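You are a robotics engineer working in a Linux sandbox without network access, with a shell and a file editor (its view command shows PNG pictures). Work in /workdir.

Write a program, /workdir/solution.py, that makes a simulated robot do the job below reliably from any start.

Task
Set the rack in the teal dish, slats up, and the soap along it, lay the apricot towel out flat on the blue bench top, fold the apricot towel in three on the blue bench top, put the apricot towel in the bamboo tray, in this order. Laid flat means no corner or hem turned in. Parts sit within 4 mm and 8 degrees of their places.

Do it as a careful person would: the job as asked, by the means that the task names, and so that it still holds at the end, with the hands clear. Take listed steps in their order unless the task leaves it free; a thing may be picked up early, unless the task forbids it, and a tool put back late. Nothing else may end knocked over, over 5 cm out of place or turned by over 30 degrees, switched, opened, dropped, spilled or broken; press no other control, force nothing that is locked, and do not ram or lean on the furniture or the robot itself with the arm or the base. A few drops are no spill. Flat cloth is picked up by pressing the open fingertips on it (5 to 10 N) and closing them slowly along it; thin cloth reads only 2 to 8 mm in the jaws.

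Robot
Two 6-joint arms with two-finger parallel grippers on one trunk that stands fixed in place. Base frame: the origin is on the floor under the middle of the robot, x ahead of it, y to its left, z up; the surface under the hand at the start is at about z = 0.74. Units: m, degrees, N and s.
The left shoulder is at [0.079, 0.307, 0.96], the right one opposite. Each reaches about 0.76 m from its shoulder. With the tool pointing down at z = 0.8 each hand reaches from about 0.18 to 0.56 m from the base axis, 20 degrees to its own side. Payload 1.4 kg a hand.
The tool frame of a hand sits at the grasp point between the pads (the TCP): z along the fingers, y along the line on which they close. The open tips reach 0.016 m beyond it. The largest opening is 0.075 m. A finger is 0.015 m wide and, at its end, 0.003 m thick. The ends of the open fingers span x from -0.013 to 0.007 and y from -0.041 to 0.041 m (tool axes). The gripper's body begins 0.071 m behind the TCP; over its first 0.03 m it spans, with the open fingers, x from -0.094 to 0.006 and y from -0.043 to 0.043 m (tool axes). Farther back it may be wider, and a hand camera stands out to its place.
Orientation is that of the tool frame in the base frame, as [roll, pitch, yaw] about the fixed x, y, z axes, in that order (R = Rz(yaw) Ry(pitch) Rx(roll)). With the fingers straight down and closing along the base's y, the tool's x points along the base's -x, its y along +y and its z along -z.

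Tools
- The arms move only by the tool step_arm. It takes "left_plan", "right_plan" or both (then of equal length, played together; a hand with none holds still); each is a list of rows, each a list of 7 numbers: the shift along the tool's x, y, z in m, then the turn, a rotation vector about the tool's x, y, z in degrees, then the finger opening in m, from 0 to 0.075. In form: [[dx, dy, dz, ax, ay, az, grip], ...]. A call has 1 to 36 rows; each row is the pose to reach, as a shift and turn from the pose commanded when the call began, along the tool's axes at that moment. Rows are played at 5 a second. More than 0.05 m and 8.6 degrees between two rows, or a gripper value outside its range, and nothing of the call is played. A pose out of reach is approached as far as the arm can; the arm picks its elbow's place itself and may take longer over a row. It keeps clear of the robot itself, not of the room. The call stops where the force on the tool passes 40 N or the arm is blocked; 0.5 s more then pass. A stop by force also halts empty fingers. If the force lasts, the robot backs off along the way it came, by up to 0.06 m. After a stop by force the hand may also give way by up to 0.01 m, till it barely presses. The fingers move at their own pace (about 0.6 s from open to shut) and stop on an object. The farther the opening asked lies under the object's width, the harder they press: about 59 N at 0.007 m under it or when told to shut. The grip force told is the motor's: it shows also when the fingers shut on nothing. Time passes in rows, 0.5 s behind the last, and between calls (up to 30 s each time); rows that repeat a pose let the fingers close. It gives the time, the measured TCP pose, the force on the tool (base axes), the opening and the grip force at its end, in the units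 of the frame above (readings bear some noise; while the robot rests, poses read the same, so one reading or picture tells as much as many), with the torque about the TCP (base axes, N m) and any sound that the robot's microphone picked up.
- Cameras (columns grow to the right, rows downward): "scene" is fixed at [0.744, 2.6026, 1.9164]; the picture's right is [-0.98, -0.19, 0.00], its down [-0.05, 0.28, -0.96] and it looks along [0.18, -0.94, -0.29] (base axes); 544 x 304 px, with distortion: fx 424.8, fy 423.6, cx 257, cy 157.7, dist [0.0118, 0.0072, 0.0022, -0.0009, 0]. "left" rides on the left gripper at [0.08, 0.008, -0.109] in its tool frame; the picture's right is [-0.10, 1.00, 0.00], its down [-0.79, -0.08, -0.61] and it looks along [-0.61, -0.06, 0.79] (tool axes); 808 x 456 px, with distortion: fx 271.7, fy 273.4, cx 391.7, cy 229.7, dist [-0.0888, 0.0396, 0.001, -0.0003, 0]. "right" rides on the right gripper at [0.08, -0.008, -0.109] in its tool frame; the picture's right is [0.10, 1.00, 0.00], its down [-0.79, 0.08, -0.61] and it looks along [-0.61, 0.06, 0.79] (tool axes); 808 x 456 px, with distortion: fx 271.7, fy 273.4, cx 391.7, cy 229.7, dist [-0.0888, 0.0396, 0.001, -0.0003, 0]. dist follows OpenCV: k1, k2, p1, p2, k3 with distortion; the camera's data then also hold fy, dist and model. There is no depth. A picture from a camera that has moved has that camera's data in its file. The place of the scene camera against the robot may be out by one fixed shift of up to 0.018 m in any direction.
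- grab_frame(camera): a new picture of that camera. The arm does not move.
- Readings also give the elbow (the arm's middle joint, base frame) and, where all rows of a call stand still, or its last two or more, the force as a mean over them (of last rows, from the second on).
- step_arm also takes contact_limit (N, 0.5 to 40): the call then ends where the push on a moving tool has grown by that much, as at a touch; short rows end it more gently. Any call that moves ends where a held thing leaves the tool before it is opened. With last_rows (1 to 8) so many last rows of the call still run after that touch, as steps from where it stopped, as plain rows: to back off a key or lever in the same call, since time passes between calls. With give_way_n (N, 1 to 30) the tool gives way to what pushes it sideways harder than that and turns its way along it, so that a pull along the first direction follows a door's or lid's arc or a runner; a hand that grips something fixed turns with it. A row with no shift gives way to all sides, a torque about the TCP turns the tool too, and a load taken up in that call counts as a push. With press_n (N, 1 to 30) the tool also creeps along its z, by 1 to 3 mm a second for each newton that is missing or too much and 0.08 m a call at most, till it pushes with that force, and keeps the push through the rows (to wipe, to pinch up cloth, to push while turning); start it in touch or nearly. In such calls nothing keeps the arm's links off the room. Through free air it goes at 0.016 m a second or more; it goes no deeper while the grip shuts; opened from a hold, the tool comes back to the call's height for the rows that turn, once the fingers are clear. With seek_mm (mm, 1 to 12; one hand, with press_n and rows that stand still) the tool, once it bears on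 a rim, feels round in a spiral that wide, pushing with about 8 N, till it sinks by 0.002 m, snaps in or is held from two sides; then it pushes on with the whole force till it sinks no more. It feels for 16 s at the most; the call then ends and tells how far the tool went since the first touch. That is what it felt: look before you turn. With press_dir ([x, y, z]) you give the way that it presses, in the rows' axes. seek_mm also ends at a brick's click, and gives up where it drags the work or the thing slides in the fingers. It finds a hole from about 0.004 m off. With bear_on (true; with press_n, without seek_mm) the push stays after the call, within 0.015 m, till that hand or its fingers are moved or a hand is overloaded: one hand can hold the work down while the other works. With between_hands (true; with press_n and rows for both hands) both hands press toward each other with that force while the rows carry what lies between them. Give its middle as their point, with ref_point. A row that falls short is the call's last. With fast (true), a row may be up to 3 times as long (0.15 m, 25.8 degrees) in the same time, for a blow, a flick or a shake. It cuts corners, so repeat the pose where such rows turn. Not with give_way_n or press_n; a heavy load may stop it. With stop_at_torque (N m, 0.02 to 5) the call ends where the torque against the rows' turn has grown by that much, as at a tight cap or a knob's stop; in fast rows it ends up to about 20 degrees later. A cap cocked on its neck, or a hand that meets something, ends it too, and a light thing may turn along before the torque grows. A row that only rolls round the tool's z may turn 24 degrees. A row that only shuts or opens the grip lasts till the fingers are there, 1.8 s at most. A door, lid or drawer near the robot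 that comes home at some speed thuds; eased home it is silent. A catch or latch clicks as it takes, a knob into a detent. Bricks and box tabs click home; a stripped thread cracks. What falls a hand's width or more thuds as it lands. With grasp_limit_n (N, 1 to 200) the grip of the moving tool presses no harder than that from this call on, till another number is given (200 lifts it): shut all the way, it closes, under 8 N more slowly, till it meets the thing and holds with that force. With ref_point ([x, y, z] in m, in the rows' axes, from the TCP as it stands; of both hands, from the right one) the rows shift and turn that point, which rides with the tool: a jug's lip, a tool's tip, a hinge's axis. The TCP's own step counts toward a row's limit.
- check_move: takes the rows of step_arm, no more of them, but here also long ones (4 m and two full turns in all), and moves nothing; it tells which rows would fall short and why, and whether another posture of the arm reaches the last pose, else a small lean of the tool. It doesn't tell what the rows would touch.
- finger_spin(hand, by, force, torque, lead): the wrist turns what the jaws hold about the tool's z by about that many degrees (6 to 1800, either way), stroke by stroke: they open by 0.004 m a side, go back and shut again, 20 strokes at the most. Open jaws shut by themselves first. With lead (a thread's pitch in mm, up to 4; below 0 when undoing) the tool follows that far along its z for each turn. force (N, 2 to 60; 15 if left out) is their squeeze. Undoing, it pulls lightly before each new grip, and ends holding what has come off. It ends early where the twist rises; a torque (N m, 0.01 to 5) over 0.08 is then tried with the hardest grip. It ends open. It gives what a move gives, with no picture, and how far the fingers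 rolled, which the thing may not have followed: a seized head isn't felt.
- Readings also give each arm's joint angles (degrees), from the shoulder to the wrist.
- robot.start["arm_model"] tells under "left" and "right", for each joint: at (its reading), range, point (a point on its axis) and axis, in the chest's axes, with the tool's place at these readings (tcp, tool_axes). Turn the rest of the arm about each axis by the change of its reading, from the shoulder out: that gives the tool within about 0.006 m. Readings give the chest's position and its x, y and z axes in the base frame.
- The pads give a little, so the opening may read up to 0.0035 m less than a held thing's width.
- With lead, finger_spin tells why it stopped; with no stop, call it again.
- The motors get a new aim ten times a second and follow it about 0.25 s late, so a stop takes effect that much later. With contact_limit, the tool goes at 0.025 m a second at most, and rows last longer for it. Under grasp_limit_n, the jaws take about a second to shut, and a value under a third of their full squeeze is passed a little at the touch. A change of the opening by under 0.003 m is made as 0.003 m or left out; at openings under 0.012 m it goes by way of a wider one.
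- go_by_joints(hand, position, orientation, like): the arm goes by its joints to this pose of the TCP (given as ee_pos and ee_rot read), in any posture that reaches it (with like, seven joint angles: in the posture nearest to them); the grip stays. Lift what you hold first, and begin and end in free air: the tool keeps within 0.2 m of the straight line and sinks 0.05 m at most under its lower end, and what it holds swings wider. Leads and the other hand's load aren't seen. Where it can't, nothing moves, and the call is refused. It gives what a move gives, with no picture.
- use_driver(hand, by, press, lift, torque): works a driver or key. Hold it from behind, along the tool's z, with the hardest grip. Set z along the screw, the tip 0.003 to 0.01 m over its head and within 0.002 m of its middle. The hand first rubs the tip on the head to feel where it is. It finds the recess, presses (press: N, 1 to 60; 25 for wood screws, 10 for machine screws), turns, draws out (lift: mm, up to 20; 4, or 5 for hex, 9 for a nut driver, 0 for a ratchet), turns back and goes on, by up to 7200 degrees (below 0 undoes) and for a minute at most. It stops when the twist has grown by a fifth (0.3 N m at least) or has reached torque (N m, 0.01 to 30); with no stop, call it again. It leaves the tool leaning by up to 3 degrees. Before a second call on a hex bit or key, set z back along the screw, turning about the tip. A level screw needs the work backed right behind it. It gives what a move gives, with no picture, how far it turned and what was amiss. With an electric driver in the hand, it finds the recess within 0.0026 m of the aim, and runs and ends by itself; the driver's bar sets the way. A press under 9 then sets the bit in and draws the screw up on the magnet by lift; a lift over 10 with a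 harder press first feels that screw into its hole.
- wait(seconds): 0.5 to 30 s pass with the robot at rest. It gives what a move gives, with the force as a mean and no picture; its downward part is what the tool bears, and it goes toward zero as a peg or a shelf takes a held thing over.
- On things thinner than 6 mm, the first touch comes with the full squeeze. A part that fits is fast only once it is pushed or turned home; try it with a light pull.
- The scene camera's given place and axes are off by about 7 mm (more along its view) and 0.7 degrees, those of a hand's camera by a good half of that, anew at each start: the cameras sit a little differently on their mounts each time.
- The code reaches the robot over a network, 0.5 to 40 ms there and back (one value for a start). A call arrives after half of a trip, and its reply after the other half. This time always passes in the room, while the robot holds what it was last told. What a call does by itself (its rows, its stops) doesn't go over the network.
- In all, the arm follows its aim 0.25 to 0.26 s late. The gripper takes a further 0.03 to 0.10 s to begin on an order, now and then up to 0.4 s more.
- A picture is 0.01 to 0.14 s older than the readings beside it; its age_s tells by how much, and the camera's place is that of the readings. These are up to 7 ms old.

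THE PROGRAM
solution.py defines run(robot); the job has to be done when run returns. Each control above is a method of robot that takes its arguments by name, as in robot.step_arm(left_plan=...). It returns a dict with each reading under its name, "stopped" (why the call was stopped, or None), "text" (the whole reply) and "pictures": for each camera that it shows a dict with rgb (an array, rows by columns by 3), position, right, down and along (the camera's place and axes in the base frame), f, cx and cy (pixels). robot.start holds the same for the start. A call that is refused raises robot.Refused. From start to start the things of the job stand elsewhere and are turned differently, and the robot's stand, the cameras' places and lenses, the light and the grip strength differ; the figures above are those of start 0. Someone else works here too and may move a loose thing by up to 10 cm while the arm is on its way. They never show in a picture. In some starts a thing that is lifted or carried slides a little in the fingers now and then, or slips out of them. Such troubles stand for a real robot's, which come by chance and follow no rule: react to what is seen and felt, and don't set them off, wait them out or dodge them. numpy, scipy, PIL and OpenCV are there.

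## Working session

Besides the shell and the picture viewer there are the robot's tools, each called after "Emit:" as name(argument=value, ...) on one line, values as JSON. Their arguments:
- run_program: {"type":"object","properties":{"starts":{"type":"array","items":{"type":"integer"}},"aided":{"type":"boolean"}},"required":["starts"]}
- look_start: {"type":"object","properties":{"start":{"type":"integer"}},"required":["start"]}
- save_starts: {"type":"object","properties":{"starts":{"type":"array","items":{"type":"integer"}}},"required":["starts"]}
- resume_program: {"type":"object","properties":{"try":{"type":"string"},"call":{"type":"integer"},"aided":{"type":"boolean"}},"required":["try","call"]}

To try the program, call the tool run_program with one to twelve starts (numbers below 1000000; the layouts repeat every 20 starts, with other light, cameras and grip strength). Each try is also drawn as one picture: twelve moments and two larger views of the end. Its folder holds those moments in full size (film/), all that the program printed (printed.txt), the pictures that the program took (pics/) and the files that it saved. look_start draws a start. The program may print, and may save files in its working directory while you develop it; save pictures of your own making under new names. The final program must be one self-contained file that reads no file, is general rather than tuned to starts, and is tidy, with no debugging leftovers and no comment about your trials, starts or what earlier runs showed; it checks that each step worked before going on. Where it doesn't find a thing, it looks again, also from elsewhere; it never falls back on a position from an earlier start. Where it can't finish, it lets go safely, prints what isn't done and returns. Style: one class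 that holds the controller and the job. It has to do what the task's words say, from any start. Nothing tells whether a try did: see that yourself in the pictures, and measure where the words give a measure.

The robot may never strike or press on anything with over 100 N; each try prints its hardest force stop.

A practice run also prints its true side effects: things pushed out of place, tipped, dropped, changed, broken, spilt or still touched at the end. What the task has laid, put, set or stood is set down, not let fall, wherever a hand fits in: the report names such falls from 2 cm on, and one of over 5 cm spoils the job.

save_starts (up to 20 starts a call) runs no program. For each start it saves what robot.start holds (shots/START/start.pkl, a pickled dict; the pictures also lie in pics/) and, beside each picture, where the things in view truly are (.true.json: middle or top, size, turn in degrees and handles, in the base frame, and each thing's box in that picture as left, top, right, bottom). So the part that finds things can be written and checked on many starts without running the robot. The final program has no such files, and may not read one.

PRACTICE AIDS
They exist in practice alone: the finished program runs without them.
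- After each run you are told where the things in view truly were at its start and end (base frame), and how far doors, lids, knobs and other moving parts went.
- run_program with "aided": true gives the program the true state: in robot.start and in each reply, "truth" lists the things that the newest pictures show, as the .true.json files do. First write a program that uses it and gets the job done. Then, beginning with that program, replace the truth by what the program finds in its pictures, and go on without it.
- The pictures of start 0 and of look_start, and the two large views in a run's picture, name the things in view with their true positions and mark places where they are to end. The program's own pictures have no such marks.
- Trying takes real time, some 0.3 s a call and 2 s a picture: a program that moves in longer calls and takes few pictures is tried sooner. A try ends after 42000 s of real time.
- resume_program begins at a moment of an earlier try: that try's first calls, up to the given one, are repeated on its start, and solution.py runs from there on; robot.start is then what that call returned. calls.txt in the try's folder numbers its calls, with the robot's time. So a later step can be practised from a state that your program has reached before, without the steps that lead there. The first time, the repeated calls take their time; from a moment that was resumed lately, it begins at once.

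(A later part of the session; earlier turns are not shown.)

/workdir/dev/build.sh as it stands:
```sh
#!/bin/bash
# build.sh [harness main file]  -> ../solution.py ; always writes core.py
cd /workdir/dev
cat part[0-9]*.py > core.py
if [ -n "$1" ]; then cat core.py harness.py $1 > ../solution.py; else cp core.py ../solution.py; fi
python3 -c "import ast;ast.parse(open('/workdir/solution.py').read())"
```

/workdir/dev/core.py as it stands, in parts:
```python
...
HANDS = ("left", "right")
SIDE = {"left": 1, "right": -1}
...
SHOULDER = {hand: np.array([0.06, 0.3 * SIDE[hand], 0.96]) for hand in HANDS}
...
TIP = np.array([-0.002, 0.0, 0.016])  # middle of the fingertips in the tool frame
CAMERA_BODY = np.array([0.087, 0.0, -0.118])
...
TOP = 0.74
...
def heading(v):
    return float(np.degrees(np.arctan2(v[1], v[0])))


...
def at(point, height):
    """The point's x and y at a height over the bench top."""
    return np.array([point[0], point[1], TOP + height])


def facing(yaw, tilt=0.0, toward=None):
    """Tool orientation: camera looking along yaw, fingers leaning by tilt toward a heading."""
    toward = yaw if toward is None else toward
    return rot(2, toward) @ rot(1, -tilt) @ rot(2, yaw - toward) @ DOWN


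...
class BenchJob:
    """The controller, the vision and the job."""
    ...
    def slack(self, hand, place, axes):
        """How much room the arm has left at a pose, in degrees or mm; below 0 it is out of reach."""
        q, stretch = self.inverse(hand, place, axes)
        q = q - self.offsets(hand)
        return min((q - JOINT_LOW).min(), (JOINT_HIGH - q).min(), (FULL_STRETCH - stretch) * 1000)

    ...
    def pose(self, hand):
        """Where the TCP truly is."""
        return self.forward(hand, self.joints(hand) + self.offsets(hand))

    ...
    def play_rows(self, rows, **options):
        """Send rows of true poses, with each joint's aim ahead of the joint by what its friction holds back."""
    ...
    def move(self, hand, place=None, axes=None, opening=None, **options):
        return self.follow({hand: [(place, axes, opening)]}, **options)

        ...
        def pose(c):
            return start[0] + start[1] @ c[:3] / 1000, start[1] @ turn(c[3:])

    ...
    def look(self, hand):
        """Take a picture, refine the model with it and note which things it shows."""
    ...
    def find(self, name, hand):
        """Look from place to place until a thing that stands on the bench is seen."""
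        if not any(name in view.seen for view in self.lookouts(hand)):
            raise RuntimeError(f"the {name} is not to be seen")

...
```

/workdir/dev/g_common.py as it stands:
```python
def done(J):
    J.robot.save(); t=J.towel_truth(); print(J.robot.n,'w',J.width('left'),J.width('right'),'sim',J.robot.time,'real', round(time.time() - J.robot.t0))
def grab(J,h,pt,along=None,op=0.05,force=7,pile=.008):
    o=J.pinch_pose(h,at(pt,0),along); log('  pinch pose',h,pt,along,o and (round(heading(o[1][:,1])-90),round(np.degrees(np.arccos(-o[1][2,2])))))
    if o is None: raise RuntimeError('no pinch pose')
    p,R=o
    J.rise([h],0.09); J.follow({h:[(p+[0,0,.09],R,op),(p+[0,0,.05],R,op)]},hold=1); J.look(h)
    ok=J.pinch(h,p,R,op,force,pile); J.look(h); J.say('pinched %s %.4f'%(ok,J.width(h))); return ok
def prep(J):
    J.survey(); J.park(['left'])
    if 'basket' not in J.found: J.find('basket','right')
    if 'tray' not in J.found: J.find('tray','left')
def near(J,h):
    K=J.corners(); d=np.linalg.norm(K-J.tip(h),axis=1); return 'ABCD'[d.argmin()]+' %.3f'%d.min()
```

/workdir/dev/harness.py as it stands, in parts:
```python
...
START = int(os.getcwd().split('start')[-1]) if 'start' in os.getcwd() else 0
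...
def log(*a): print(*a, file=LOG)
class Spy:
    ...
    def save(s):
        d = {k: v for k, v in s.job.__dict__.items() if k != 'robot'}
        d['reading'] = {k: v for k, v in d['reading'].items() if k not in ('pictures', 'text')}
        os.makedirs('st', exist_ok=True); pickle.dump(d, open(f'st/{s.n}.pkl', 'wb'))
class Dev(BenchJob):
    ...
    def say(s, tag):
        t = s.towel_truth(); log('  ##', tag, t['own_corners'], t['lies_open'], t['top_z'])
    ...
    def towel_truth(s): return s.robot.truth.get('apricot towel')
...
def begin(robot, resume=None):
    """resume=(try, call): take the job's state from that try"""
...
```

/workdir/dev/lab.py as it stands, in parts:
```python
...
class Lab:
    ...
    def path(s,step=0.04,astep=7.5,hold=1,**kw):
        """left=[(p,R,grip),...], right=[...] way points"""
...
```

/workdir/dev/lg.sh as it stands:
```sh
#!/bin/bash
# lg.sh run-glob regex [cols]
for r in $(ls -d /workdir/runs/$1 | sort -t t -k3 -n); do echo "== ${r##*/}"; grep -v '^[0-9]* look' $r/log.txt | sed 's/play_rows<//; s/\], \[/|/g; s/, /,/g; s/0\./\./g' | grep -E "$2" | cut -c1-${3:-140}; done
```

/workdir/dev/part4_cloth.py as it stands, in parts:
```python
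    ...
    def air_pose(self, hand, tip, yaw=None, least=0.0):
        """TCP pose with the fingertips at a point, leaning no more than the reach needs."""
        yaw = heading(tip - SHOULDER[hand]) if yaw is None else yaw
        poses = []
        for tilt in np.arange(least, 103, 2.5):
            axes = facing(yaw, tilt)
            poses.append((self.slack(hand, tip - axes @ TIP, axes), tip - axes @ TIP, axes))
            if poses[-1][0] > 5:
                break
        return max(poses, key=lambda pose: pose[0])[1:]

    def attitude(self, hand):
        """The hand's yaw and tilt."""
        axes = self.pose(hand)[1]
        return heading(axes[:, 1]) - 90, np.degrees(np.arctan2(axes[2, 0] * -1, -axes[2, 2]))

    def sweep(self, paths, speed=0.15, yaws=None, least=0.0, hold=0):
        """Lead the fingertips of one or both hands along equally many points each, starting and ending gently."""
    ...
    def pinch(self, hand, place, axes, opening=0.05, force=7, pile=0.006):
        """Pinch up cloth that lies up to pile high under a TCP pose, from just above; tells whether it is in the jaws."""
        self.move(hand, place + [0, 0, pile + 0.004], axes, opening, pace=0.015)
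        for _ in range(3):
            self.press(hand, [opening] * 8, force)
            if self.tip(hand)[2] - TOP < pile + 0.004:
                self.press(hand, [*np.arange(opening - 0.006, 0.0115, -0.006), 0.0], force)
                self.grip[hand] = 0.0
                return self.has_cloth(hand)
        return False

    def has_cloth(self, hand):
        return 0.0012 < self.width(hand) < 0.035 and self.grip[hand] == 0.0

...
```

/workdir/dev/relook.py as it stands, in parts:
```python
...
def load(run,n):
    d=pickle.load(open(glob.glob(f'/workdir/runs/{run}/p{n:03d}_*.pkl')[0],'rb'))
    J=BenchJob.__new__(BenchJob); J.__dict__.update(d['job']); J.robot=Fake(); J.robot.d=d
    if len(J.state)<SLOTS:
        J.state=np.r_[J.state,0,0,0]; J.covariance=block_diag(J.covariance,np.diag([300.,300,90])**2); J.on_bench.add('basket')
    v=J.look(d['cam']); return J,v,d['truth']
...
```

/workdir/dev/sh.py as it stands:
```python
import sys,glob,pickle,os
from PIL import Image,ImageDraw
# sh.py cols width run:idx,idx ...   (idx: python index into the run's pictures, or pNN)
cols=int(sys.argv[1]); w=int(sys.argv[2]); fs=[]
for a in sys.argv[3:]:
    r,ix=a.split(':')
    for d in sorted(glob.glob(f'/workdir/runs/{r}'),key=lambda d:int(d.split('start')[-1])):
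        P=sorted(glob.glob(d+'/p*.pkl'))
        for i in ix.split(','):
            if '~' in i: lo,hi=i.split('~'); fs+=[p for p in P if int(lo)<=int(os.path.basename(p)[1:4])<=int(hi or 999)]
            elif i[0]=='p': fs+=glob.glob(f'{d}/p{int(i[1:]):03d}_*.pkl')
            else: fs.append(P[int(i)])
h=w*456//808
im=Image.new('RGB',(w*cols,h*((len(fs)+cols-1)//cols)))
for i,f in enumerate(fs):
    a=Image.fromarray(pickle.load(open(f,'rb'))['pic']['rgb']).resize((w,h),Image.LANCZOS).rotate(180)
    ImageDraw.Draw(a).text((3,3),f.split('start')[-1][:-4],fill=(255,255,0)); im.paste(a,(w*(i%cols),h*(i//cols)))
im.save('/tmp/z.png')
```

```bash
cd /workdir/dev; cat > /tmp/reach.py <<'EOF'
import sys,pickle; sys.path.insert(0,'/workdir/dev')
from core import *
J=BenchJob.__new__(BenchJob); J.state=np.zeros(48); J.play={h:np.zeros(6) for h in HANDS}
for y,yaw in ((-.12,None),(-.06,None),(-.06,0)):
  print('y',y,'yaw',yaw,'   least..most tilt with slack>7')
  print('      '+'  '.join('%7.2f'%x for x in np.arange(.35,.83,.05)))
  for h in (.55,.5,.45,.4,.3,.2,.15,.1,.05,.02):
    row=[]
    for x in np.arange(.35,.83,.05):
        tip=at((x,y),h); yw=heading(tip-SHOULDER['right']) if yaw is None else yaw; ok=[]
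        for t in range(0,125,2):
            a=facing(yw,t); p=tip-a@TIP
            if J.slack('right',p,a)>7 and (p+a@CAMERA_BODY)[2]>TOP+.033: ok.append(t)
        row.append('%3d-%3d'%(ok[0],ok[-1]) if ok else '      .')
    print('%.2f  '%h+'  '.join(row))
EOF
python3 /tmp/reach.py
python3 - <<'EOF'
import json,glob
for s in range(20):
    T={}
    for f in glob.glob(f'/workdir/shots/{s}/pics/*.true.json'):
        d=json.load(open(f)); d=d if isinstance(d,list) else d.get('things',d)
        for t in d: T[t['name']]=t
    g=lambda n:(T[n].get('centre') or T[n].get('top') or T[n].get('middle'))[:2]+[T[n].get('yaw')] if n in T else None
    print(s,'xn %.3f'%(g('blue bench top')[0]-.345),'dish',g('teal soap dish'),'basket',g('towel basket'),'tray',g('guest tray'))
EOF
```

```text
y -0.12 yaw None    least..most tilt with slack>7
         0.35     0.40     0.45     0.50     0.55     0.60     0.65     0.70     0.75     0.80
0.55   62-124   64-124   68-124   72-124   78-124   84-124   90-124  102-124        .        .
0.50   52-124   54-124   58-124   62-124   68-124   74-124   82-124   90-124  106-124        .
0.45   44-124   44-124   48-122   54-122   60-124   66-124   74-124   82-124   94-124        .
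0.40   34-120   36-118   38-116   44-116   50-116   58-118   66-122   74-124   86-124  108-118
0.30   16- 94   18-104   22-102   26-104   34-104   44-108   52-110   62-116   72-124   88-122
0.20    0- 76    2- 86    6- 88   12- 90   22- 92   32- 96   42-100   52-106   64-116   80-116
0.15    0- 68    0- 80    0- 82    8- 84   18- 88   28- 92   38- 96   48-102   60-102   76-102
0.10    0- 62    0- 72    0- 76    4- 78   14- 80   24- 80   34- 80   46- 80   58- 80   76- 80
0.05    0- 60    0- 62    0- 62    0- 62   12- 62   22- 62   32- 62   44- 62   56- 62        .
0.02    0- 50    0- 50    0- 50    0- 50   10- 50   20- 50   32- 50   42- 50        .        .
y -0.06 yaw None    least..most tilt with slack>7
         0.35     0.40     0.45     0.50     0.55     0.60     0.65     0.70     0.75     0.80
0.55   64-124   68-124   70-124   76-124   80-124   86-124   94-124  106-124        .        .
0.50   52-124   56-124   60-124   66-124   72-124   78-124   86-124   96-124  118-124        .
0.45   44-124   46-124   50-122   56-122   62-124   68-124   76-124   86-124  100-124        .
0.40   34-118   36-116   42-116   48-116   54-118   62-120   70-124   78-124   92-124        .
0.30   18-102   20-102   24-102   32-104   40-106   48-108   56-112   66-118   78-124  100-110
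0.20    0- 84    4- 88   10- 90   18- 92   28- 94   36- 98   46-102   56-110   68-122   88-108
0.15    0- 78    0- 82    4- 84   14- 86   22- 90   32- 94   42- 98   52-102   64-102   88-100
0.10    0- 72    0- 74    0- 78   10- 80   20- 80   28- 80   38- 80   50- 80   64- 80        .
0.05    0- 62    0- 62    0- 62    6- 62   16- 62   26- 62   36- 62   48- 62   62- 62        .
0.02    0- 50    0- 50    0- 50    6- 50   16- 50   26- 50   36- 50   48- 50        .        .
y -0.06 yaw 0    least..most tilt with slack>7
         0.35     0.40     0.45     0.50     0.55     0.60     0.65     0.70     0.75     0.80
0.55   74-120   74-124   76-124   80-124   84-124   90-124   98-124  114-124        .        .
0.50   64-114   64-118   66-122   70-124   76-124   82-124   88-124  100-124        .        .
0.45   54-110   52-114   56-116   62-118   66-120   72-124   80-124   90-124  108-124        .
0.40   44-104   44-108   46-110   52-112   58-116   64-118   72-122   82-124   96-124        .
0.30   22- 96   24- 98   28-100   34-102   42-104   50-108   60-112   68-118   82-124        .
0.20    0- 90    4- 90   10- 90   20- 92   30- 96   38- 98   48-104   58-110   72-122        .
0.15    0- 86    0- 86    4- 86   14- 88   24- 92   34- 94   44-100   56-102   68-102        .
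0.10    0- 80    0- 80    0- 80   10- 80   20- 80   30- 80   42- 80   52- 80   68- 80        .
0.05    0- 62    0- 62    0- 62    6- 62   18- 62   28- 62   40- 62   52- 62        .        .
0.02    0- 50    0- 50    0- 50    6- 50   16- 50   28- 50   38- 50   50- 50        .        .
0 xn 0.283 dish [0.384, -0.089, 101.0] basket [0.419, -0.38, -92.0] tray [0.472, 0.482, -92.0]
1 xn 0.233 dish [0.316, -0.018, 171.0] basket [0.468, -0.281, -85.0] tray [0.433, 0.551, -94.0]
2 xn 0.183 dish [0.275, -0.086, -85.0] basket [0.33, -0.382, -83.0] tray [0.37, 0.478, -85.0]
3 xn 0.233 dish [0.348, -0.039, 94.0] basket [0.432, -0.345, -98.0] tray [0.423, 0.463, -94.0]
4 xn 0.233 dish [0.328, -0.144, 9.0] basket [0.365, -0.432, -92.0] tray [0.419, 0.403, -95.0]
5 xn 0.333 dish [0.446, 0.018, -78.0] basket [0.575, -0.253, -105.0] tray [0.528, 0.512, -97.0]
6 xn 0.233 dish [0.337, -0.116, 12.0] basket [0.513, -0.343, -52.0] tray [0.435, 0.388, -89.0]
7 xn 0.333 dish [0.423, -0.034, -88.0] basket [0.523, -0.33, -96.0] tray [0.542, 0.451, -90.0]
8 xn 0.333 dish [0.404, -0.127, -80.0] basket [0.507, -0.445, -87.0] tray [0.53, 0.359, -86.0]
9 xn 0.283 dish [0.348, -0.137, -114.0] basket [0.422, -0.434, -103.0] tray [0.474, 0.36, -98.0]
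10 xn 0.283 dish [0.379, -0.026, -168.0] basket [0.416, -0.331, -85.0] tray [0.465, 0.474, -88.0]
11 xn 0.333 dish [0.431, 0.084, 41.0] basket [0.483, -0.25, -95.0] tray [0.532, 0.622, -89.0]
12 xn 0.233 dish [0.344, -0.023, -26.0] basket [0.38, -0.333, -97.0] tray [0.426, 0.503, -85.0]
13 xn 0.333 dish [0.446, 0.017, -115.0] basket [0.519, -0.284, -95.0] tray [0.511, 0.501, -89.0]
14 xn 0.183 dish [0.28, -0.088, 174.0] basket [0.417, -0.284, -84.0] tray [0.379, 0.476, -95.0]
15 xn 0.333 dish [0.446, -0.112, -163.0] basket [0.481, -0.44, -90.0] tray [0.523, 0.386, -86.0]
16 xn 0.333 dish [0.425, 0.071, -166.0] basket None tray [0.515, 0.531, -93.0]
17 xn 0.283 dish [0.353, -0.065, -102.0] basket [0.536, -0.303, -93.0] tray [0.472, 0.47, -96.0]
18 xn 0.283 dish [0.359, -0.096, -111.0] basket [0.547, -0.361, -77.0] tray [0.477, 0.397, -95.0]
19 xn 0.333 dish [0.436, 0.048, -112.0] basket [0.482, -0.293, -83.0] tray [0.535, 0.554, -86.0]
```

```bash
mkdir -p /tmp/fl && cd /tmp/fl && which gcc cc g++ clang; cat > sim.py <<'EOF'
import numpy as np
def hand(rows,model,dt,T):
    # rows: (K,n,2) incl. start ; returns (steps,K,2)
    t=np.arange(int(T/dt))*dt; delay,tau=model
    tt=np.floor(np.maximum(t-delay+.05,0)/.1)*.1/.2
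    i=np.minimum(tt.astype(int),rows.shape[1]-2); f=np.minimum(tt-i,1)
    aim=(rows[:,i]*(1-f)[None,:,None]+rows[:,i+1]*f[None,:,None]).transpose(1,0,2)
    out=np.zeros_like(aim); a=aim[0].copy(); b=a.copy()
    for k in range(len(t)):
        a+=(aim[k]-a)*dt/(tau/2); b+=(a-b)*dt/(tau/2); out[k]=b
    return out
def sim(rows,model,drag,L=.38,N=10,T=2.6,dt=.001,trace=False):
    H=hand(rows,model,dt,T); K=len(rows); l=L/N
    p=H[0][:,None]+np.arange(N+1)[None,:,None]*np.array([0,-l]); v=np.zeros_like(p); k=1.2e5; hit=np.zeros(K); tr=[]
    for s in range(len(H)):
        p[:,0]=H[s]; v[:,0]=(H[s]-H[max(s-1,0)])/dt
        d=p[:,1:]-p[:,:-1]; n=np.sqrt((d*d).sum(2,keepdims=True)); u=d/n; dv=((v[:,1:]-v[:,:-1])*u).sum(2,keepdims=True)
        f=u*(k*(n-l)+60*dv); a=np.zeros_like(p); a[:,:-1]+=f; a[:,1:]-=f
        c=(d[:,1:]-d[:,:-1])*150; a[:,1:-1]+=2*c; a[:,:-2]-=c; a[:,2:]-=c
        a[...,1]-=9.81; a-=v*(drag[0]+drag[1]*np.sqrt((v*v).sum(2,keepdims=True)))
        v+=a*dt; g=(p[...,1]<=0)&(v[...,1]<0); imp=np.where(g,-v[...,1],0); v[...,1]+=imp
        v[...,0]-=np.sign(v[...,0])*np.minimum(np.abs(v[...,0]),.7*imp)
        p+=v*dt
        if s%20==0:
            hit=np.maximum(hit,np.where(p[...,0]<.54,.075-p[...,1],0).max(1))
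            if trace and s%100==0: tr.append(p.copy())
    return p,hit,tr
MODELS=[((.1,.15),(.2,0)),((.05,.2),(.5,2.)),((.15,.1),(1.5,0))]
def xmax(h): return np.interp(h,[.15,.3,.4,.45,.5,.52],[.77,.76,.72,.69,.655,.62])
def legal(r):
    r=r.copy()
    for i in range(1,r.shape[1]):
        for _ in range(2):
            r[:,i,1]=np.clip(r[:,i,1],.15,.52); r[:,i,0]=np.clip(r[:,i,0],np.interp(r[:,i,1],[.15,.2,.3],[.55,.5,.40]),xmax(r[:,i,1]))
            d=r[:,i]-r[:,i-1]; n=np.linalg.norm(d,axis=1,keepdims=True); r[:,i]=r[:,i-1]+d*np.minimum(1,.135/(n+1e-9))
    return r
def score(r):
    S=[]
    for m,dr in MODELS:
        p,hit,_=sim(r,m,dr); back=np.maximum(-np.diff(p[:,3:,0],axis=1),0).sum(1)
        S.append(np.minimum(p[:,-1,0],1.02)-3*hit-2*back-np.maximum(r[:,-1,1]-.16,0))
    return np.min(S,0),np.array(S)
if __name__=='__main__':
    rng=np.random.default_rng(0); np.set_printoptions(precision=3,suppress=True,linewidth=200)
    mu=np.array([(.6,.49),(.53,.5),(.45,.5),(.45,.5),(.56,.5),(.68,.46),(.74,.35),(.76,.22),(.74,.15),(.72,.15)]); sd=np.full(mu.shape,.04); sd[0,1]=0.005
    for it in range(16):
        r=mu+sd*rng.normal(size=(200,)+mu.shape); r[0]=mu; r[:,0,0]=np.clip(r[:,0,0],.42,.64); r=legal(r); s,S=score(r)
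        s=s-.3*(np.diff(r,2,axis=1)**2).sum((1,2)); o=np.argsort(-s)[:20]
        mu=r[o].mean(0); sd=.4*sd+.6*r[o].std(0)+.001; print(it,S[:,0],S[:,o[0]],flush=True)
    print(mu.T)
EOF
time python3 sim.py
```

```text
0 [0.995 0.383 0.523] [0.757 0.735 0.858]
1 [0.93  0.627 0.812] [0.908 0.788 0.91 ]
2 [0.915 0.712 0.912] [0.897 0.825 0.912]
3 [0.899 0.85  0.903] [0.899 0.85  0.903]
4 [0.884 0.825 0.899] [0.885 0.846 0.887]
5 [0.882 0.808 0.89 ] [0.847 0.838 0.867]
6 [0.887 0.818 0.896] [0.891 0.854 0.917]
7 [0.879 0.837 0.9  ] [0.871 0.866 0.897]
8 [0.874 0.831 0.893] [0.876 0.85  0.901]
9 [0.879 0.83  0.907] [0.91  0.875 0.927]
10 [0.878 0.831 0.912] [0.871 0.865 0.896]
11 [0.88  0.833 0.903] [0.898 0.874 0.921]
12 [0.882 0.821 0.902] [0.88  0.876 0.915]
13 [0.869 0.858 0.911] [0.872 0.869 0.918]
14 [0.868 0.859 0.913] [0.888 0.868 0.915]
15 [0.868 0.858 0.912] [0.877 0.876 0.911]
[[0.617 0.546 0.428 0.423 0.542 0.662 0.689 0.716 0.734 0.639]
 [0.512 0.494 0.475 0.494 0.487 0.447 0.446 0.356 0.229 0.155]]which: no gcc in (/usr/local/sbin:/usr/local/bin:/usr/sbin:/usr/bin:/sbin:/bin)
which: no cc in (/usr/local/sbin:/usr/local/bin:/usr/sbin:/usr/bin:/sbin:/bin)
which: no g++ in (/usr/local/sbin:/usr/local/bin:/usr/sbin:/usr/bin:/sbin:/bin)
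which: no clang in (/usr/local/sbin:/usr/local/bin:/usr/sbin:/usr/bin:/sbin:/bin)

real	0m47.420s
user	0m46.772s
sys	0m0.297s
```

```bash
cd /workdir/dev; python3 - <<'EOF'
s=open('part4_cloth.py').read()
old=s[s.index("        poses = []\n        for tilt in np.arange(least, 103, 2.5):"):s.index("    def attitude")]
new='''        best, tilt = None, least
        while tilt < 104:
            axes = facing(yaw, tilt)
            room = self.slack(hand, tip - axes @ TIP, axes)
            if best is None or room > best[0]:
                best = room, tip - axes @ TIP, axes
            if room > 7:
                break
            tilt += np.clip((7 - room) / 4, 0.4, 6.0)
        return best[1:]

'''
s=s.replace(old,new)
s=s.replace('''                self.grip[hand] = 0.0
                return self.has_cloth(hand)
''','''                self.move(hand, self.pose(hand)[0] + [0, 0, 0.035], pace=0.015)
                return self.has_cloth(hand)
''')
open('part4_cloth.py','w').write(s)
EOF
cat > /tmp/m.py <<'EOF'
def both(J,x,h,yc,half): return {hd:at((x,yc+half*SIDE[hd]),h) for hd in HANDS}
def carry(J,pts,yc,half,speed=.15,least=0,hold=0,yaws=None):
    return J.sweep({hd:[both(J,x,h,yc,half)[hd] for x,h in pts] for hd in HANDS},speed,yaws or {'left':-12,'right':12},least,hold)
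def fling(J,pts,yc,half):
    rows={hd:[(*J.air_pose(hd,both(J,x,h,yc,half)[hd],-12*SIDE[hd],86),0.0) for x,h in pts] for hd in HANDS}
    t=J.robot.time; J.play_rows(rows,fast=True); log('   rows',len(pts),'took %.2f'%(J.robot.time-t), J.reading['text'][J.reading['text'].find('right_elbow'):][35:300].replace('\n',' ') if 'reach' in J.reading['text'] else '')
def sides(J):
    K=np.array(J.towel_truth()['own_corners']); log('   sides',[round(np.linalg.norm(K[i]-K[(i+1)%4]),3) for i in range(4)],'tips %.3f'%np.linalg.norm(J.tip('left')-J.tip('right')))
def run(robot):
    J = begin(robot, ('015_start%d'%START, 47)); yc=0.0
    J.move('right',J.pose('right')[0]+[0,0,.035],pace=.015)
    carry(J,[(.58,.2),(.6,.49)],.02,.10,.16,86); J.say('curtain'); sides(J)
    for half in (.11,.118,.126):
        carry(J,[(.6,.49)],yc,half,.1,86); J.say('half %.3f'%half); sides(J)
    half=.115
    V={2:[[(.6,.49),(.53,.5),(.45,.5),(.45,.5),(.56,.5),(.68,.46),(.74,.35),(.76,.22),(.74,.15)],
          [(.45,.5),(.57,.49),(.69,.45),(.74,.33),(.76,.2),(.75,.15)]],
       6:[[(.617,.51),(.546,.494),(.428,.475),(.423,.494),(.542,.487),(.662,.447),(.689,.446),(.716,.356),(.734,.229),(.72,.15)],
          [(.6,.49),(.5,.5),(.42,.5),(.5,.5),(.63,.48),(.72,.38),(.76,.25),(.76,.15)]]}[START]
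    for v in V:
        carry(J,[v[0]],yc,half,.12,86,hold=6); fling(J,v[1:],yc,half); J.say('flung'); sides(J); J.look('left')
        carry(J,[(.62,.08),(.52,.05)],yc,half,.12,20); J.say('dragged'); sides(J); J.look('right')
        if v is not V[-1]: carry(J,[(.64,.25),(.62,.49)],yc,half,.2,86)
    done(J)
EOF
cat g_common.py /tmp/m.py > m.py; ./build.sh m.py
```

```text
(no output)
```

Emit:
resume_program(try="015_start2", call=47, aided=true)

```text
start 2: the program ran to its end; ended at 113 s after 16 calls; force stops 0; side effects: apricot towel is still touched; picture: runs/017_start2/film.png
truly, at the start (base frame, m): teal soap dish middle [0.275, -0.086, 0.748], turned -85.0 degrees; slatted soap rack middle [0.271, -0.209, 0.751], turned -92.0 degrees; lavender guest soap middle [0.29, 0.054, 0.752], turned 110.0 degrees; apricot towel middle [0.328, -0.382, 0.76], its own corners [[0.225, -0.3, 0.769], [0.247, -0.479, 0.747], [0.423, -0.468, 0.782], [0.408, -0.279, 0.747]], 31% lying open; blue bench top top [0.528, 0.07, 0.74], turned -90.0 degrees; guest tray top [0.37, 0.478, 0.745], turned -85.0 degrees; towel basket middle [0.33, -0.382, 0.757], turned -83.0 degrees
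truly, at the end (base frame, m): teal soap dish middle [0.275, -0.086, 0.748], turned -85.0 degrees; slatted soap rack middle [0.271, -0.209, 0.751], turned -92.0 degrees; lavender guest soap middle [0.29, 0.054, 0.752], turned 110.0 degrees; apricot towel middle [0.685, 0.004, 0.766], its own corners [[0.514, -0.116, 0.807], [0.513, 0.097, 0.827], [0.829, -0.094, 0.743], [0.733, 0.03, 0.743]], 44% lying open; blue bench top top [0.528, 0.07, 0.74], turned -90.0 degrees; guest tray top [0.37, 0.478, 0.745], turned -85.0 degrees; flush valve board middle [0.538, 0.07, 0.548], turned -90.0 degrees; towel basket middle [0.33, -0.382, 0.757], turned -83.0 degrees; bamboo tray middle [0.37, 0.478, 0.75], turned -85.0 degrees
63 w 0.0026 0.0037 sim 112.9 real 432
```

Emit:
resume_program(try="015_start6", call=47, aided=true)

```text
start 6: the program ran to its end; ended at 121 s after 16 calls; force stops 0; side effects: apricot towel is still touched; picture: runs/018_start6/film.png
truly, at the start (base frame, m): teal soap dish middle [0.337, -0.116, 0.748], turned 12.0 degrees; slatted soap rack middle [0.307, -0.271, 0.751], turned -137.0 degrees; lavender guest soap middle [0.303, 0.044, 0.752], turned 62.0 degrees; apricot towel middle [0.512, -0.345, 0.76], its own corners [[0.381, -0.328, 0.769], [0.493, -0.469, 0.747], [0.637, -0.369, 0.782], [0.526, -0.215, 0.747]], 32% lying open; blue bench top top [0.578, 0.02, 0.74], turned -90.0 degrees; guest tray top [0.435, 0.388, 0.745], turned -89.0 degrees; bamboo tray middle [0.435, 0.388, 0.75], turned -89.0 degrees; towel basket middle [0.513, -0.343, 0.757], turned -52.0 degrees
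truly, at the end (base frame, m): teal soap dish middle [0.337, -0.116, 0.748], turned 12.0 degrees; slatted soap rack middle [0.307, -0.271, 0.751], turned -137.0 degrees; lavender guest soap middle [0.303, 0.044, 0.752], turned 62.0 degrees; apricot towel middle [0.69, -0.007, 0.762], its own corners [[0.519, -0.116, 0.813], [0.52, 0.105, 0.805], [0.793, -0.14, 0.743], [0.804, 0.027, 0.743]], 52% lying open; blue bench top top [0.578, 0.02, 0.74], turned -90.0 degrees; guest tray top [0.435, 0.388, 0.745], turned -89.0 degrees; towel basket middle [0.513, -0.344, 0.757], turned -52.0 degrees; bamboo tray middle [0.435, 0.388, 0.75], turned -89.0 degrees; small red t-shirt middle [0.771, 0.463, 0.774], its own corners (two of the hem, then the upper outer ends) [[0.782, 0.431, 0.752], [0.789, 0.457, 0.745], [0.858, 0.521, 0.745], [0.671, 0.438, 0.746]], the middle of its top edge [0.755, 0.507, 0.746], 21% lying open; dry washing basket middle [0.77, 0.463, 0.765], turned -91.0 degrees
63 w 0.0034 0.0042 sim 120.6 real 370
```

```bash
cd /workdir/dev; ./lg.sh '01[78]_start*' '.' 200
```

```text
== 017_start2
48 79.4 move 3 R[.596 .103 .013] w.0037 F[-4.3,-1.7,1.8] 
49 84.3 sweep<carry 22 L[.6   .117 .484] w.0030 F[-2.2,1.1,-2.5] R[ .615 -.066  .473] w.0037 F[-4.3,-.9,-2.2] 
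  ## curtain [[.595,-.07,1.199|.569,.12,1.213|.631,-.069,.972|.619,.066,.857]] .1 1.279
   sides [np.float64(.192),np.float64(.312),np.float64(.178),np.float64(.369)] tips .184
50 86.3 sweep<carry 7 L[.6   .101 .484] w.0030 F[-.8,.0,-1.0] R[ .602 -.098  .483] w.0037 F[5.1,4.0,3.6] 
  ## half .110 [[.583,-.102,1.207|.569,.104,1.213|.648,-.095,.989|.621,.035,.868]] .11 1.279
   sides [np.float64(.207),np.float64(.31),np.float64(.18),np.float64(.368)] tips .199
51 88.0 sweep<carry 6 L[.597 .102 .484] w.0031 F[4.2,-6.0,3.0] R[ .597 -.106  .488] w.0037 F[2.0,4.9,2.0] 
  ## half .118 [[.578,-.109,1.213|.566,.104,1.212|.636,-.101,.996|.617,.025,.873]] .11 1.279
   sides [np.float64(.213),np.float64(.306),np.float64(.177),np.float64(.368)] tips .208
52 89.8 sweep<carry 6 L[.596 .106 .483] w.0033 F[1.2,-6.5,-.6] R[ .595 -.108  .489] w.0039 F[2.3,8.3,2.6] 
  ## half .126 [[.576,-.11,1.213|.564,.107,1.211|.623,-.104,1.0|.618,.029,.876]] .11 1.279
   sides [np.float64(.217),np.float64(.304),np.float64(.182),np.float64(.367)] tips .214
53 92.5 sweep<carry 11 L[.6   .107 .485] w.0033 F[-1.8,-4.9,-2.5] R[ .599 -.107  .486] w.0039 F[-2.9,3.8,-1.7] 
54 94.7 fling 8 L[.739 .103 .152] w.0027 F[.5,-8.9,.4] R[ .73  -.115  .155] w.0039 F[-.9,8.1,-.3] 
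   rows 8 took 2.20 
  ## flung [[.71,-.118,.878|.711,.101,.881|.854,-.102,.743|.876,.006,.743]] .23 .949
   sides [np.float64(.219),np.float64(.284),np.float64(.11),np.float64(.247)] tips .218
56 98.5 sweep<carry 15 L[.539 .102 .06 ] w.0026 F[-.9,-5.4,.3] R[ .543 -.104  .06 ] w.0039 F[-3.2,4.9,.3] 
  ## dragged [[.521,-.107,.809|.519,.102,.828|.824,-.116,.743|.876,.005,.743]] .46 .853
   sides [np.float64(.21),np.float64(.384),np.float64(.132),np.float64(.378)] tips .207
58 103.3 sweep<carry 20 L[.628 .106 .471] w.0025 F[-5.6,.4,-5.2] R[ .641 -.096  .458] w.0037 F[-4.2,.5,-2.5] 
59 107.6 sweep<carry 19 L[.452 .104 .492] w.0025 F[2.2,-2.0,.8] R[ .453 -.1    .494] w.0037 F[1.1,2.7,.8] 
60 109.2 fling 5 L[.745 .101 .147] w.0026 F[2.0,-5.2,-.2] R[ .739 -.108  .147] w.0037 F[1.7,5.0,.8] 
   rows 5 took 1.60 
  ## flung [[.72,-.115,.869|.718,.102,.877|.855,-.066,.743|.768,.058,.747]] .21 .946
   sides [np.float64(.217),np.float64(.255),np.float64(.152),np.float64(.217)] tips .209
62 112.9 sweep<carry 15 L[.532 .095 .058] w.0026 F[-2.3,-2.4,.0] R[ .537 -.109  .059] w.0037 F[-.7,4.6,-.7] 
  ## dragged [[.514,-.116,.807|.513,.097,.827|.83,-.094,.743|.734,.03,.743]] .44 .852
   sides [np.float64(.214),np.float64(.38),np.float64(.157),np.float64(.272)] tips .205
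== 018_start6
48 88.0 move 3 R[.584 .08  .012] w.0042 F[-5.2,-4.6,2.5] 
49 92.8 sweep<carry 21 L[.601 .119 .485] w.0030 F[-2.4,.8,-2.1] R[ .617 -.073  .464] w.0042 F[-5.4,-1.9,-4.8] 
  ## curtain [[.591,-.077,1.19|.584,.12,1.225|.698,-.075,1.08|.674,-.109,.975]] .21 1.288
   sides [np.float64(.2),np.float64(.268),np.float64(.113),np.float64(.233)] tips .195
50 94.8 sweep<carry 7 L[.6   .105 .485] w.0034 F[-2.7,.0,-3.0] R[ .605 -.104  .482] w.0042 F[2.6,3.1,2.3] 
  ## half .110 [[.58,-.107,1.206|.582,.106,1.224|.687,-.097,1.101|.66,-.114,.993]] .19 1.287
   sides [np.float64(.214),np.float64(.26),np.float64(.113),np.float64(.228)] tips .209
51 96.3 sweep<carry 5 L[.598 .105 .486] w.0034 F[4.4,-5.1,2.6] R[ .598 -.111  .492] w.0042 F[1.5,4.0,2.5] 
  ## half .118 [[.573,-.114,1.215|.58,.105,1.226|.679,-.105,1.112|.652,-.123,1.005]] .19 1.29
   sides [np.float64(.219),np.float64(.259),np.float64(.112),np.float64(.225)] tips .216
52 98.1 sweep<carry 6 L[.596 .112 .484] w.0038 F[4.1,-4.6,2.0] R[ .596 -.11   .492] w.0042 F[.8,5.8,1.4] 
  ## half .126 [[.571,-.112,1.216|.578,.111,1.223|.675,-.102,1.112|.649,-.128,1.005]] .2 1.288
   sides [np.float64(.223),np.float64(.259),np.float64(.113),np.float64(.226)] tips .222
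53 101.1 sweep<carry 12 L[.616 .112 .502] w.0038 F[-3.7,-4.4,-4.3] R[ .617 -.111  .51 ] w.0042 F[-4.1,3.6,-2.4] 
54 103.4 fling 9 L[.72  .108 .144] w.0042 F[-.8,-5.8,-.2] R[ .711 -.118  .145] w.0042 F[.2,6.3,1.9] 
   rows 9 took 2.30 
  ## flung [[.688,-.116,.872|.702,.109,.88|.775,-.118,.767|.773,-.104,.744]] .21 .944
   sides [np.float64(.226),np.float64(.264),np.float64(.027),np.float64(.154)] tips .226
56 107.0 sweep<carry 14 L[.541 .107 .062] w.0038 F[-2.8,-2.6,-.1] R[ .536 -.11   .06 ] w.0042 F[-2.1,3.2,.2] 
  ## dragged [[.52,-.112,.821|.532,.106,.813|.692,-.087,.743|.754,-.119,.743]] .36 .859
   sides [np.float64(.218),np.float64(.26),np.float64(.07),np.float64(.247)] tips .217
58 111.8 sweep<carry 20 L[.622 .11  .481] w.0034 F[-3.3,.8,-4.1] R[ .632 -.1    .475] w.0042 F[-4.5,.2,-3.4] 
59 114.7 sweep<carry 12 L[.603 .104 .478] w.0034 F[1.3,-3.1,-.5] R[ .604 -.111  .485] w.0042 F[1.7,2.8,1.6] 
60 116.7 fling 7 L[.764 .102 .141] w.0034 F[2.5,-4.0,-3.4] R[ .753 -.117  .147] w.0042 F[-.5,4.3,.2] 
   rows 7 took 2.00 
  ## flung [[.731,-.119,.874|.746,.104,.876|.888,-.112,.743|.842,.04,.743]] .27 .939
   sides [np.float64(.224),np.float64(.291),np.float64(.159),np.float64(.234)] tips .219
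62 12.6 sweep<carry 15 L[.529 .105 .054] w.0034 F[-2.8,-1.3,-.6] R[ .536 -.111  .053] w.0042 F[1.4,3.4,-.6] 
  ## dragged [[.519,-.116,.813|.52,.105,.805|.793,-.14,.743|.804,.027,.743]] .52 .848
   sides [np.float64(.221),np.float64(.372),np.float64(.167),np.float64(.326)] tips .216
```

```bash
cd /workdir/dev; python3 sh.py 2 700 '017_start2:0,1,3' '018_start6:1,2,3'
```

```text
(no output)
```

View /tmp/z.png

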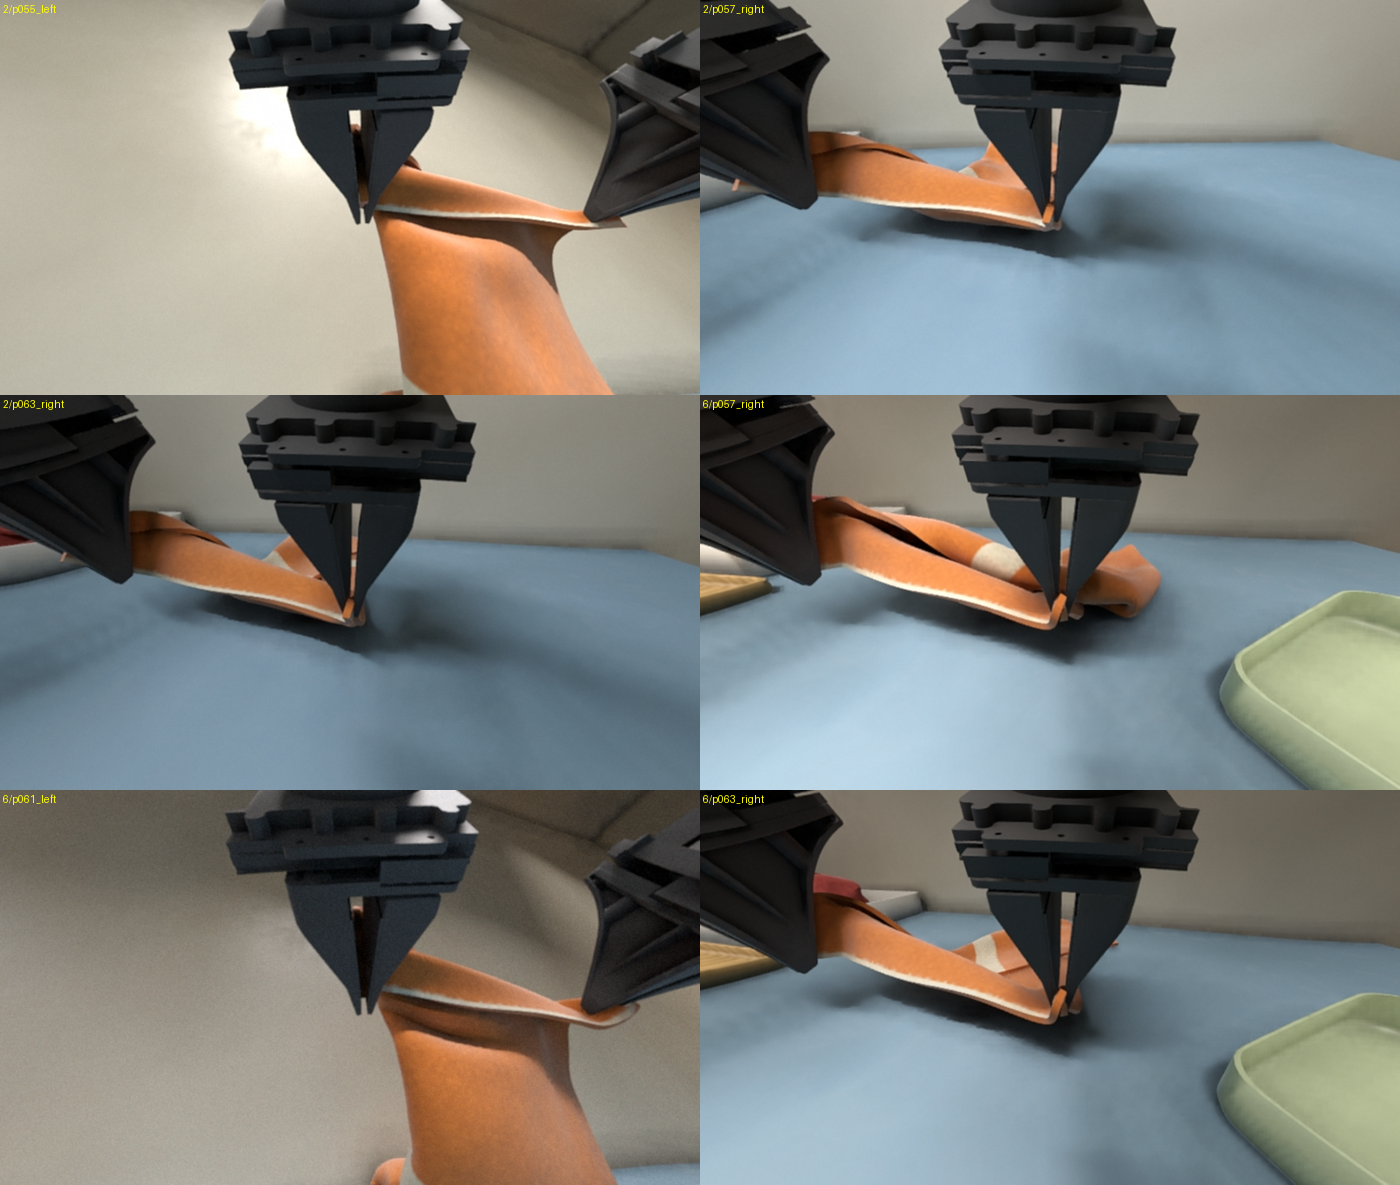

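View /workdir/runs/018_start6/film.png

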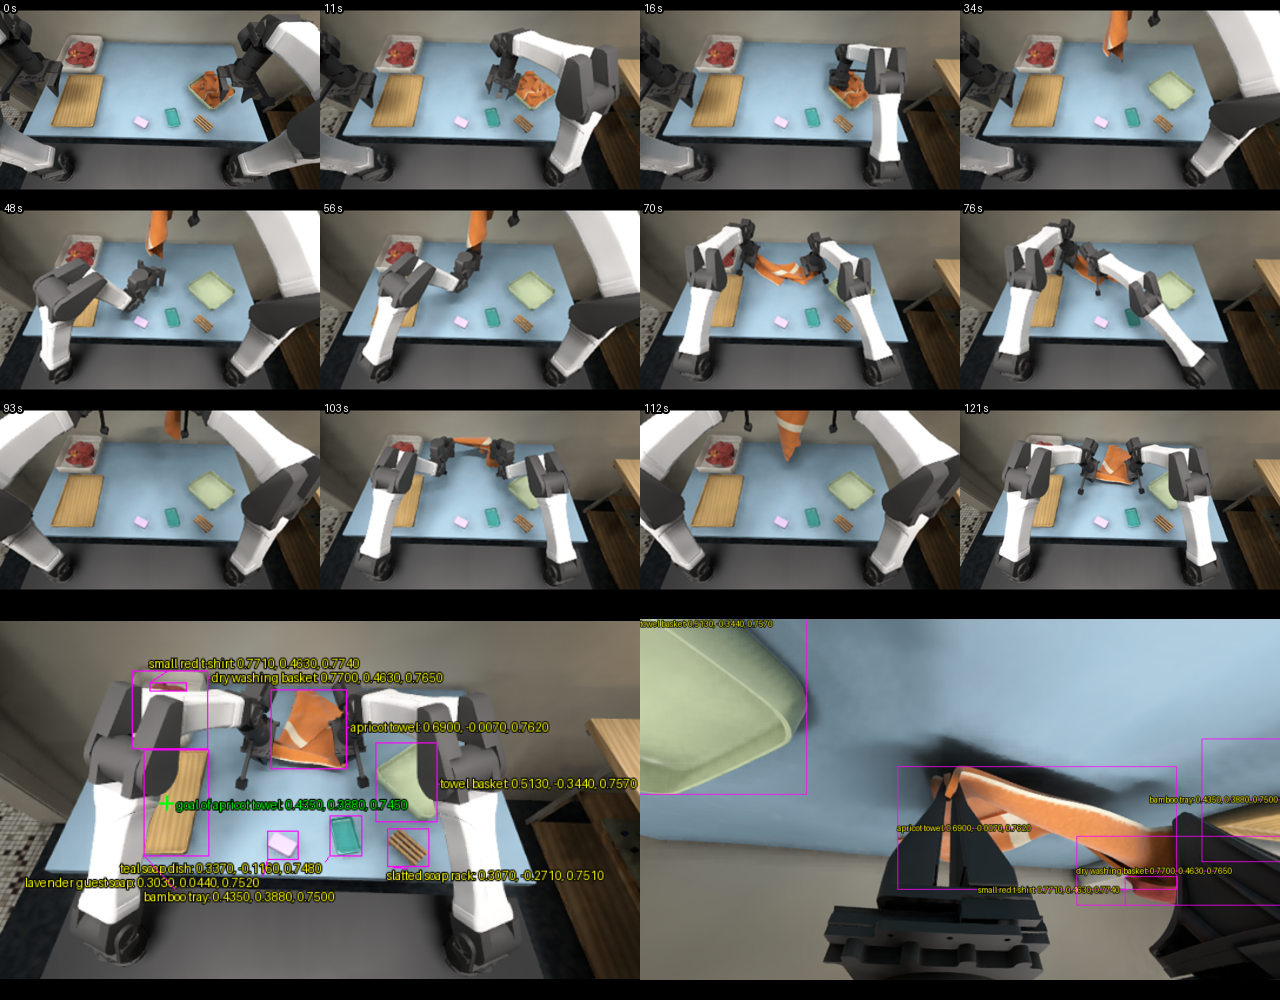

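```bash
cd /workdir/runs; ls 018_start6/film 017_start2/film; ls 018_start6/pics | tail -32 | tr '\n' ' '; python3 -c "
from PIL import Image; import glob
for f in sorted(glob.glob('018_start6/film/*'))[-2:]: print(f,Image.open(f).size)"
```

```text
017_start2/film:
00_78s.png
01_78s.png
02_84s.png
03_84s.png
04_90s.png
05_90s.png
06_98s.png
07_98s.png
08_108s.png
09_108s.png
10_113s.png
11_113s.png

018_start6/film:
00_0s.png
01_11s.png
02_16s.png
03_34s.png
04_48s.png
05_56s.png
06_70s.png
07_76s.png
08_93s.png
09_103s.png
10_112s.png
11_121s.png
060_right.json 060_right.png 071_left.json 071_left.png 073_right.json 073_right.png 078_left.json 078_left.png 081_right.json 081_right.png 018_start6/film/10_112s.png (640, 400)
018_start6/film/11_121s.png (640, 400)
```

```bash
cd /workdir/runs; python3 -c "
from PIL import Image
fs=['018_start6/film/06_70s.png','018_start6/film/07_76s.png','018_start6/film/11_121s.png','017_start2/film/00_78s.png','017_start2/film/06_98s.png','017_start2/film/10_113s.png']
im=Image.new('RGB',(1500,800))
for i,f in enumerate(fs): im.paste(Image.open(f).crop((210,20,410,180)).resize((500,400),Image.LANCZOS),(500*(i%3),400*(i//3)))
im.save('/tmp/z.png')"
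```

```text
(no output)
```

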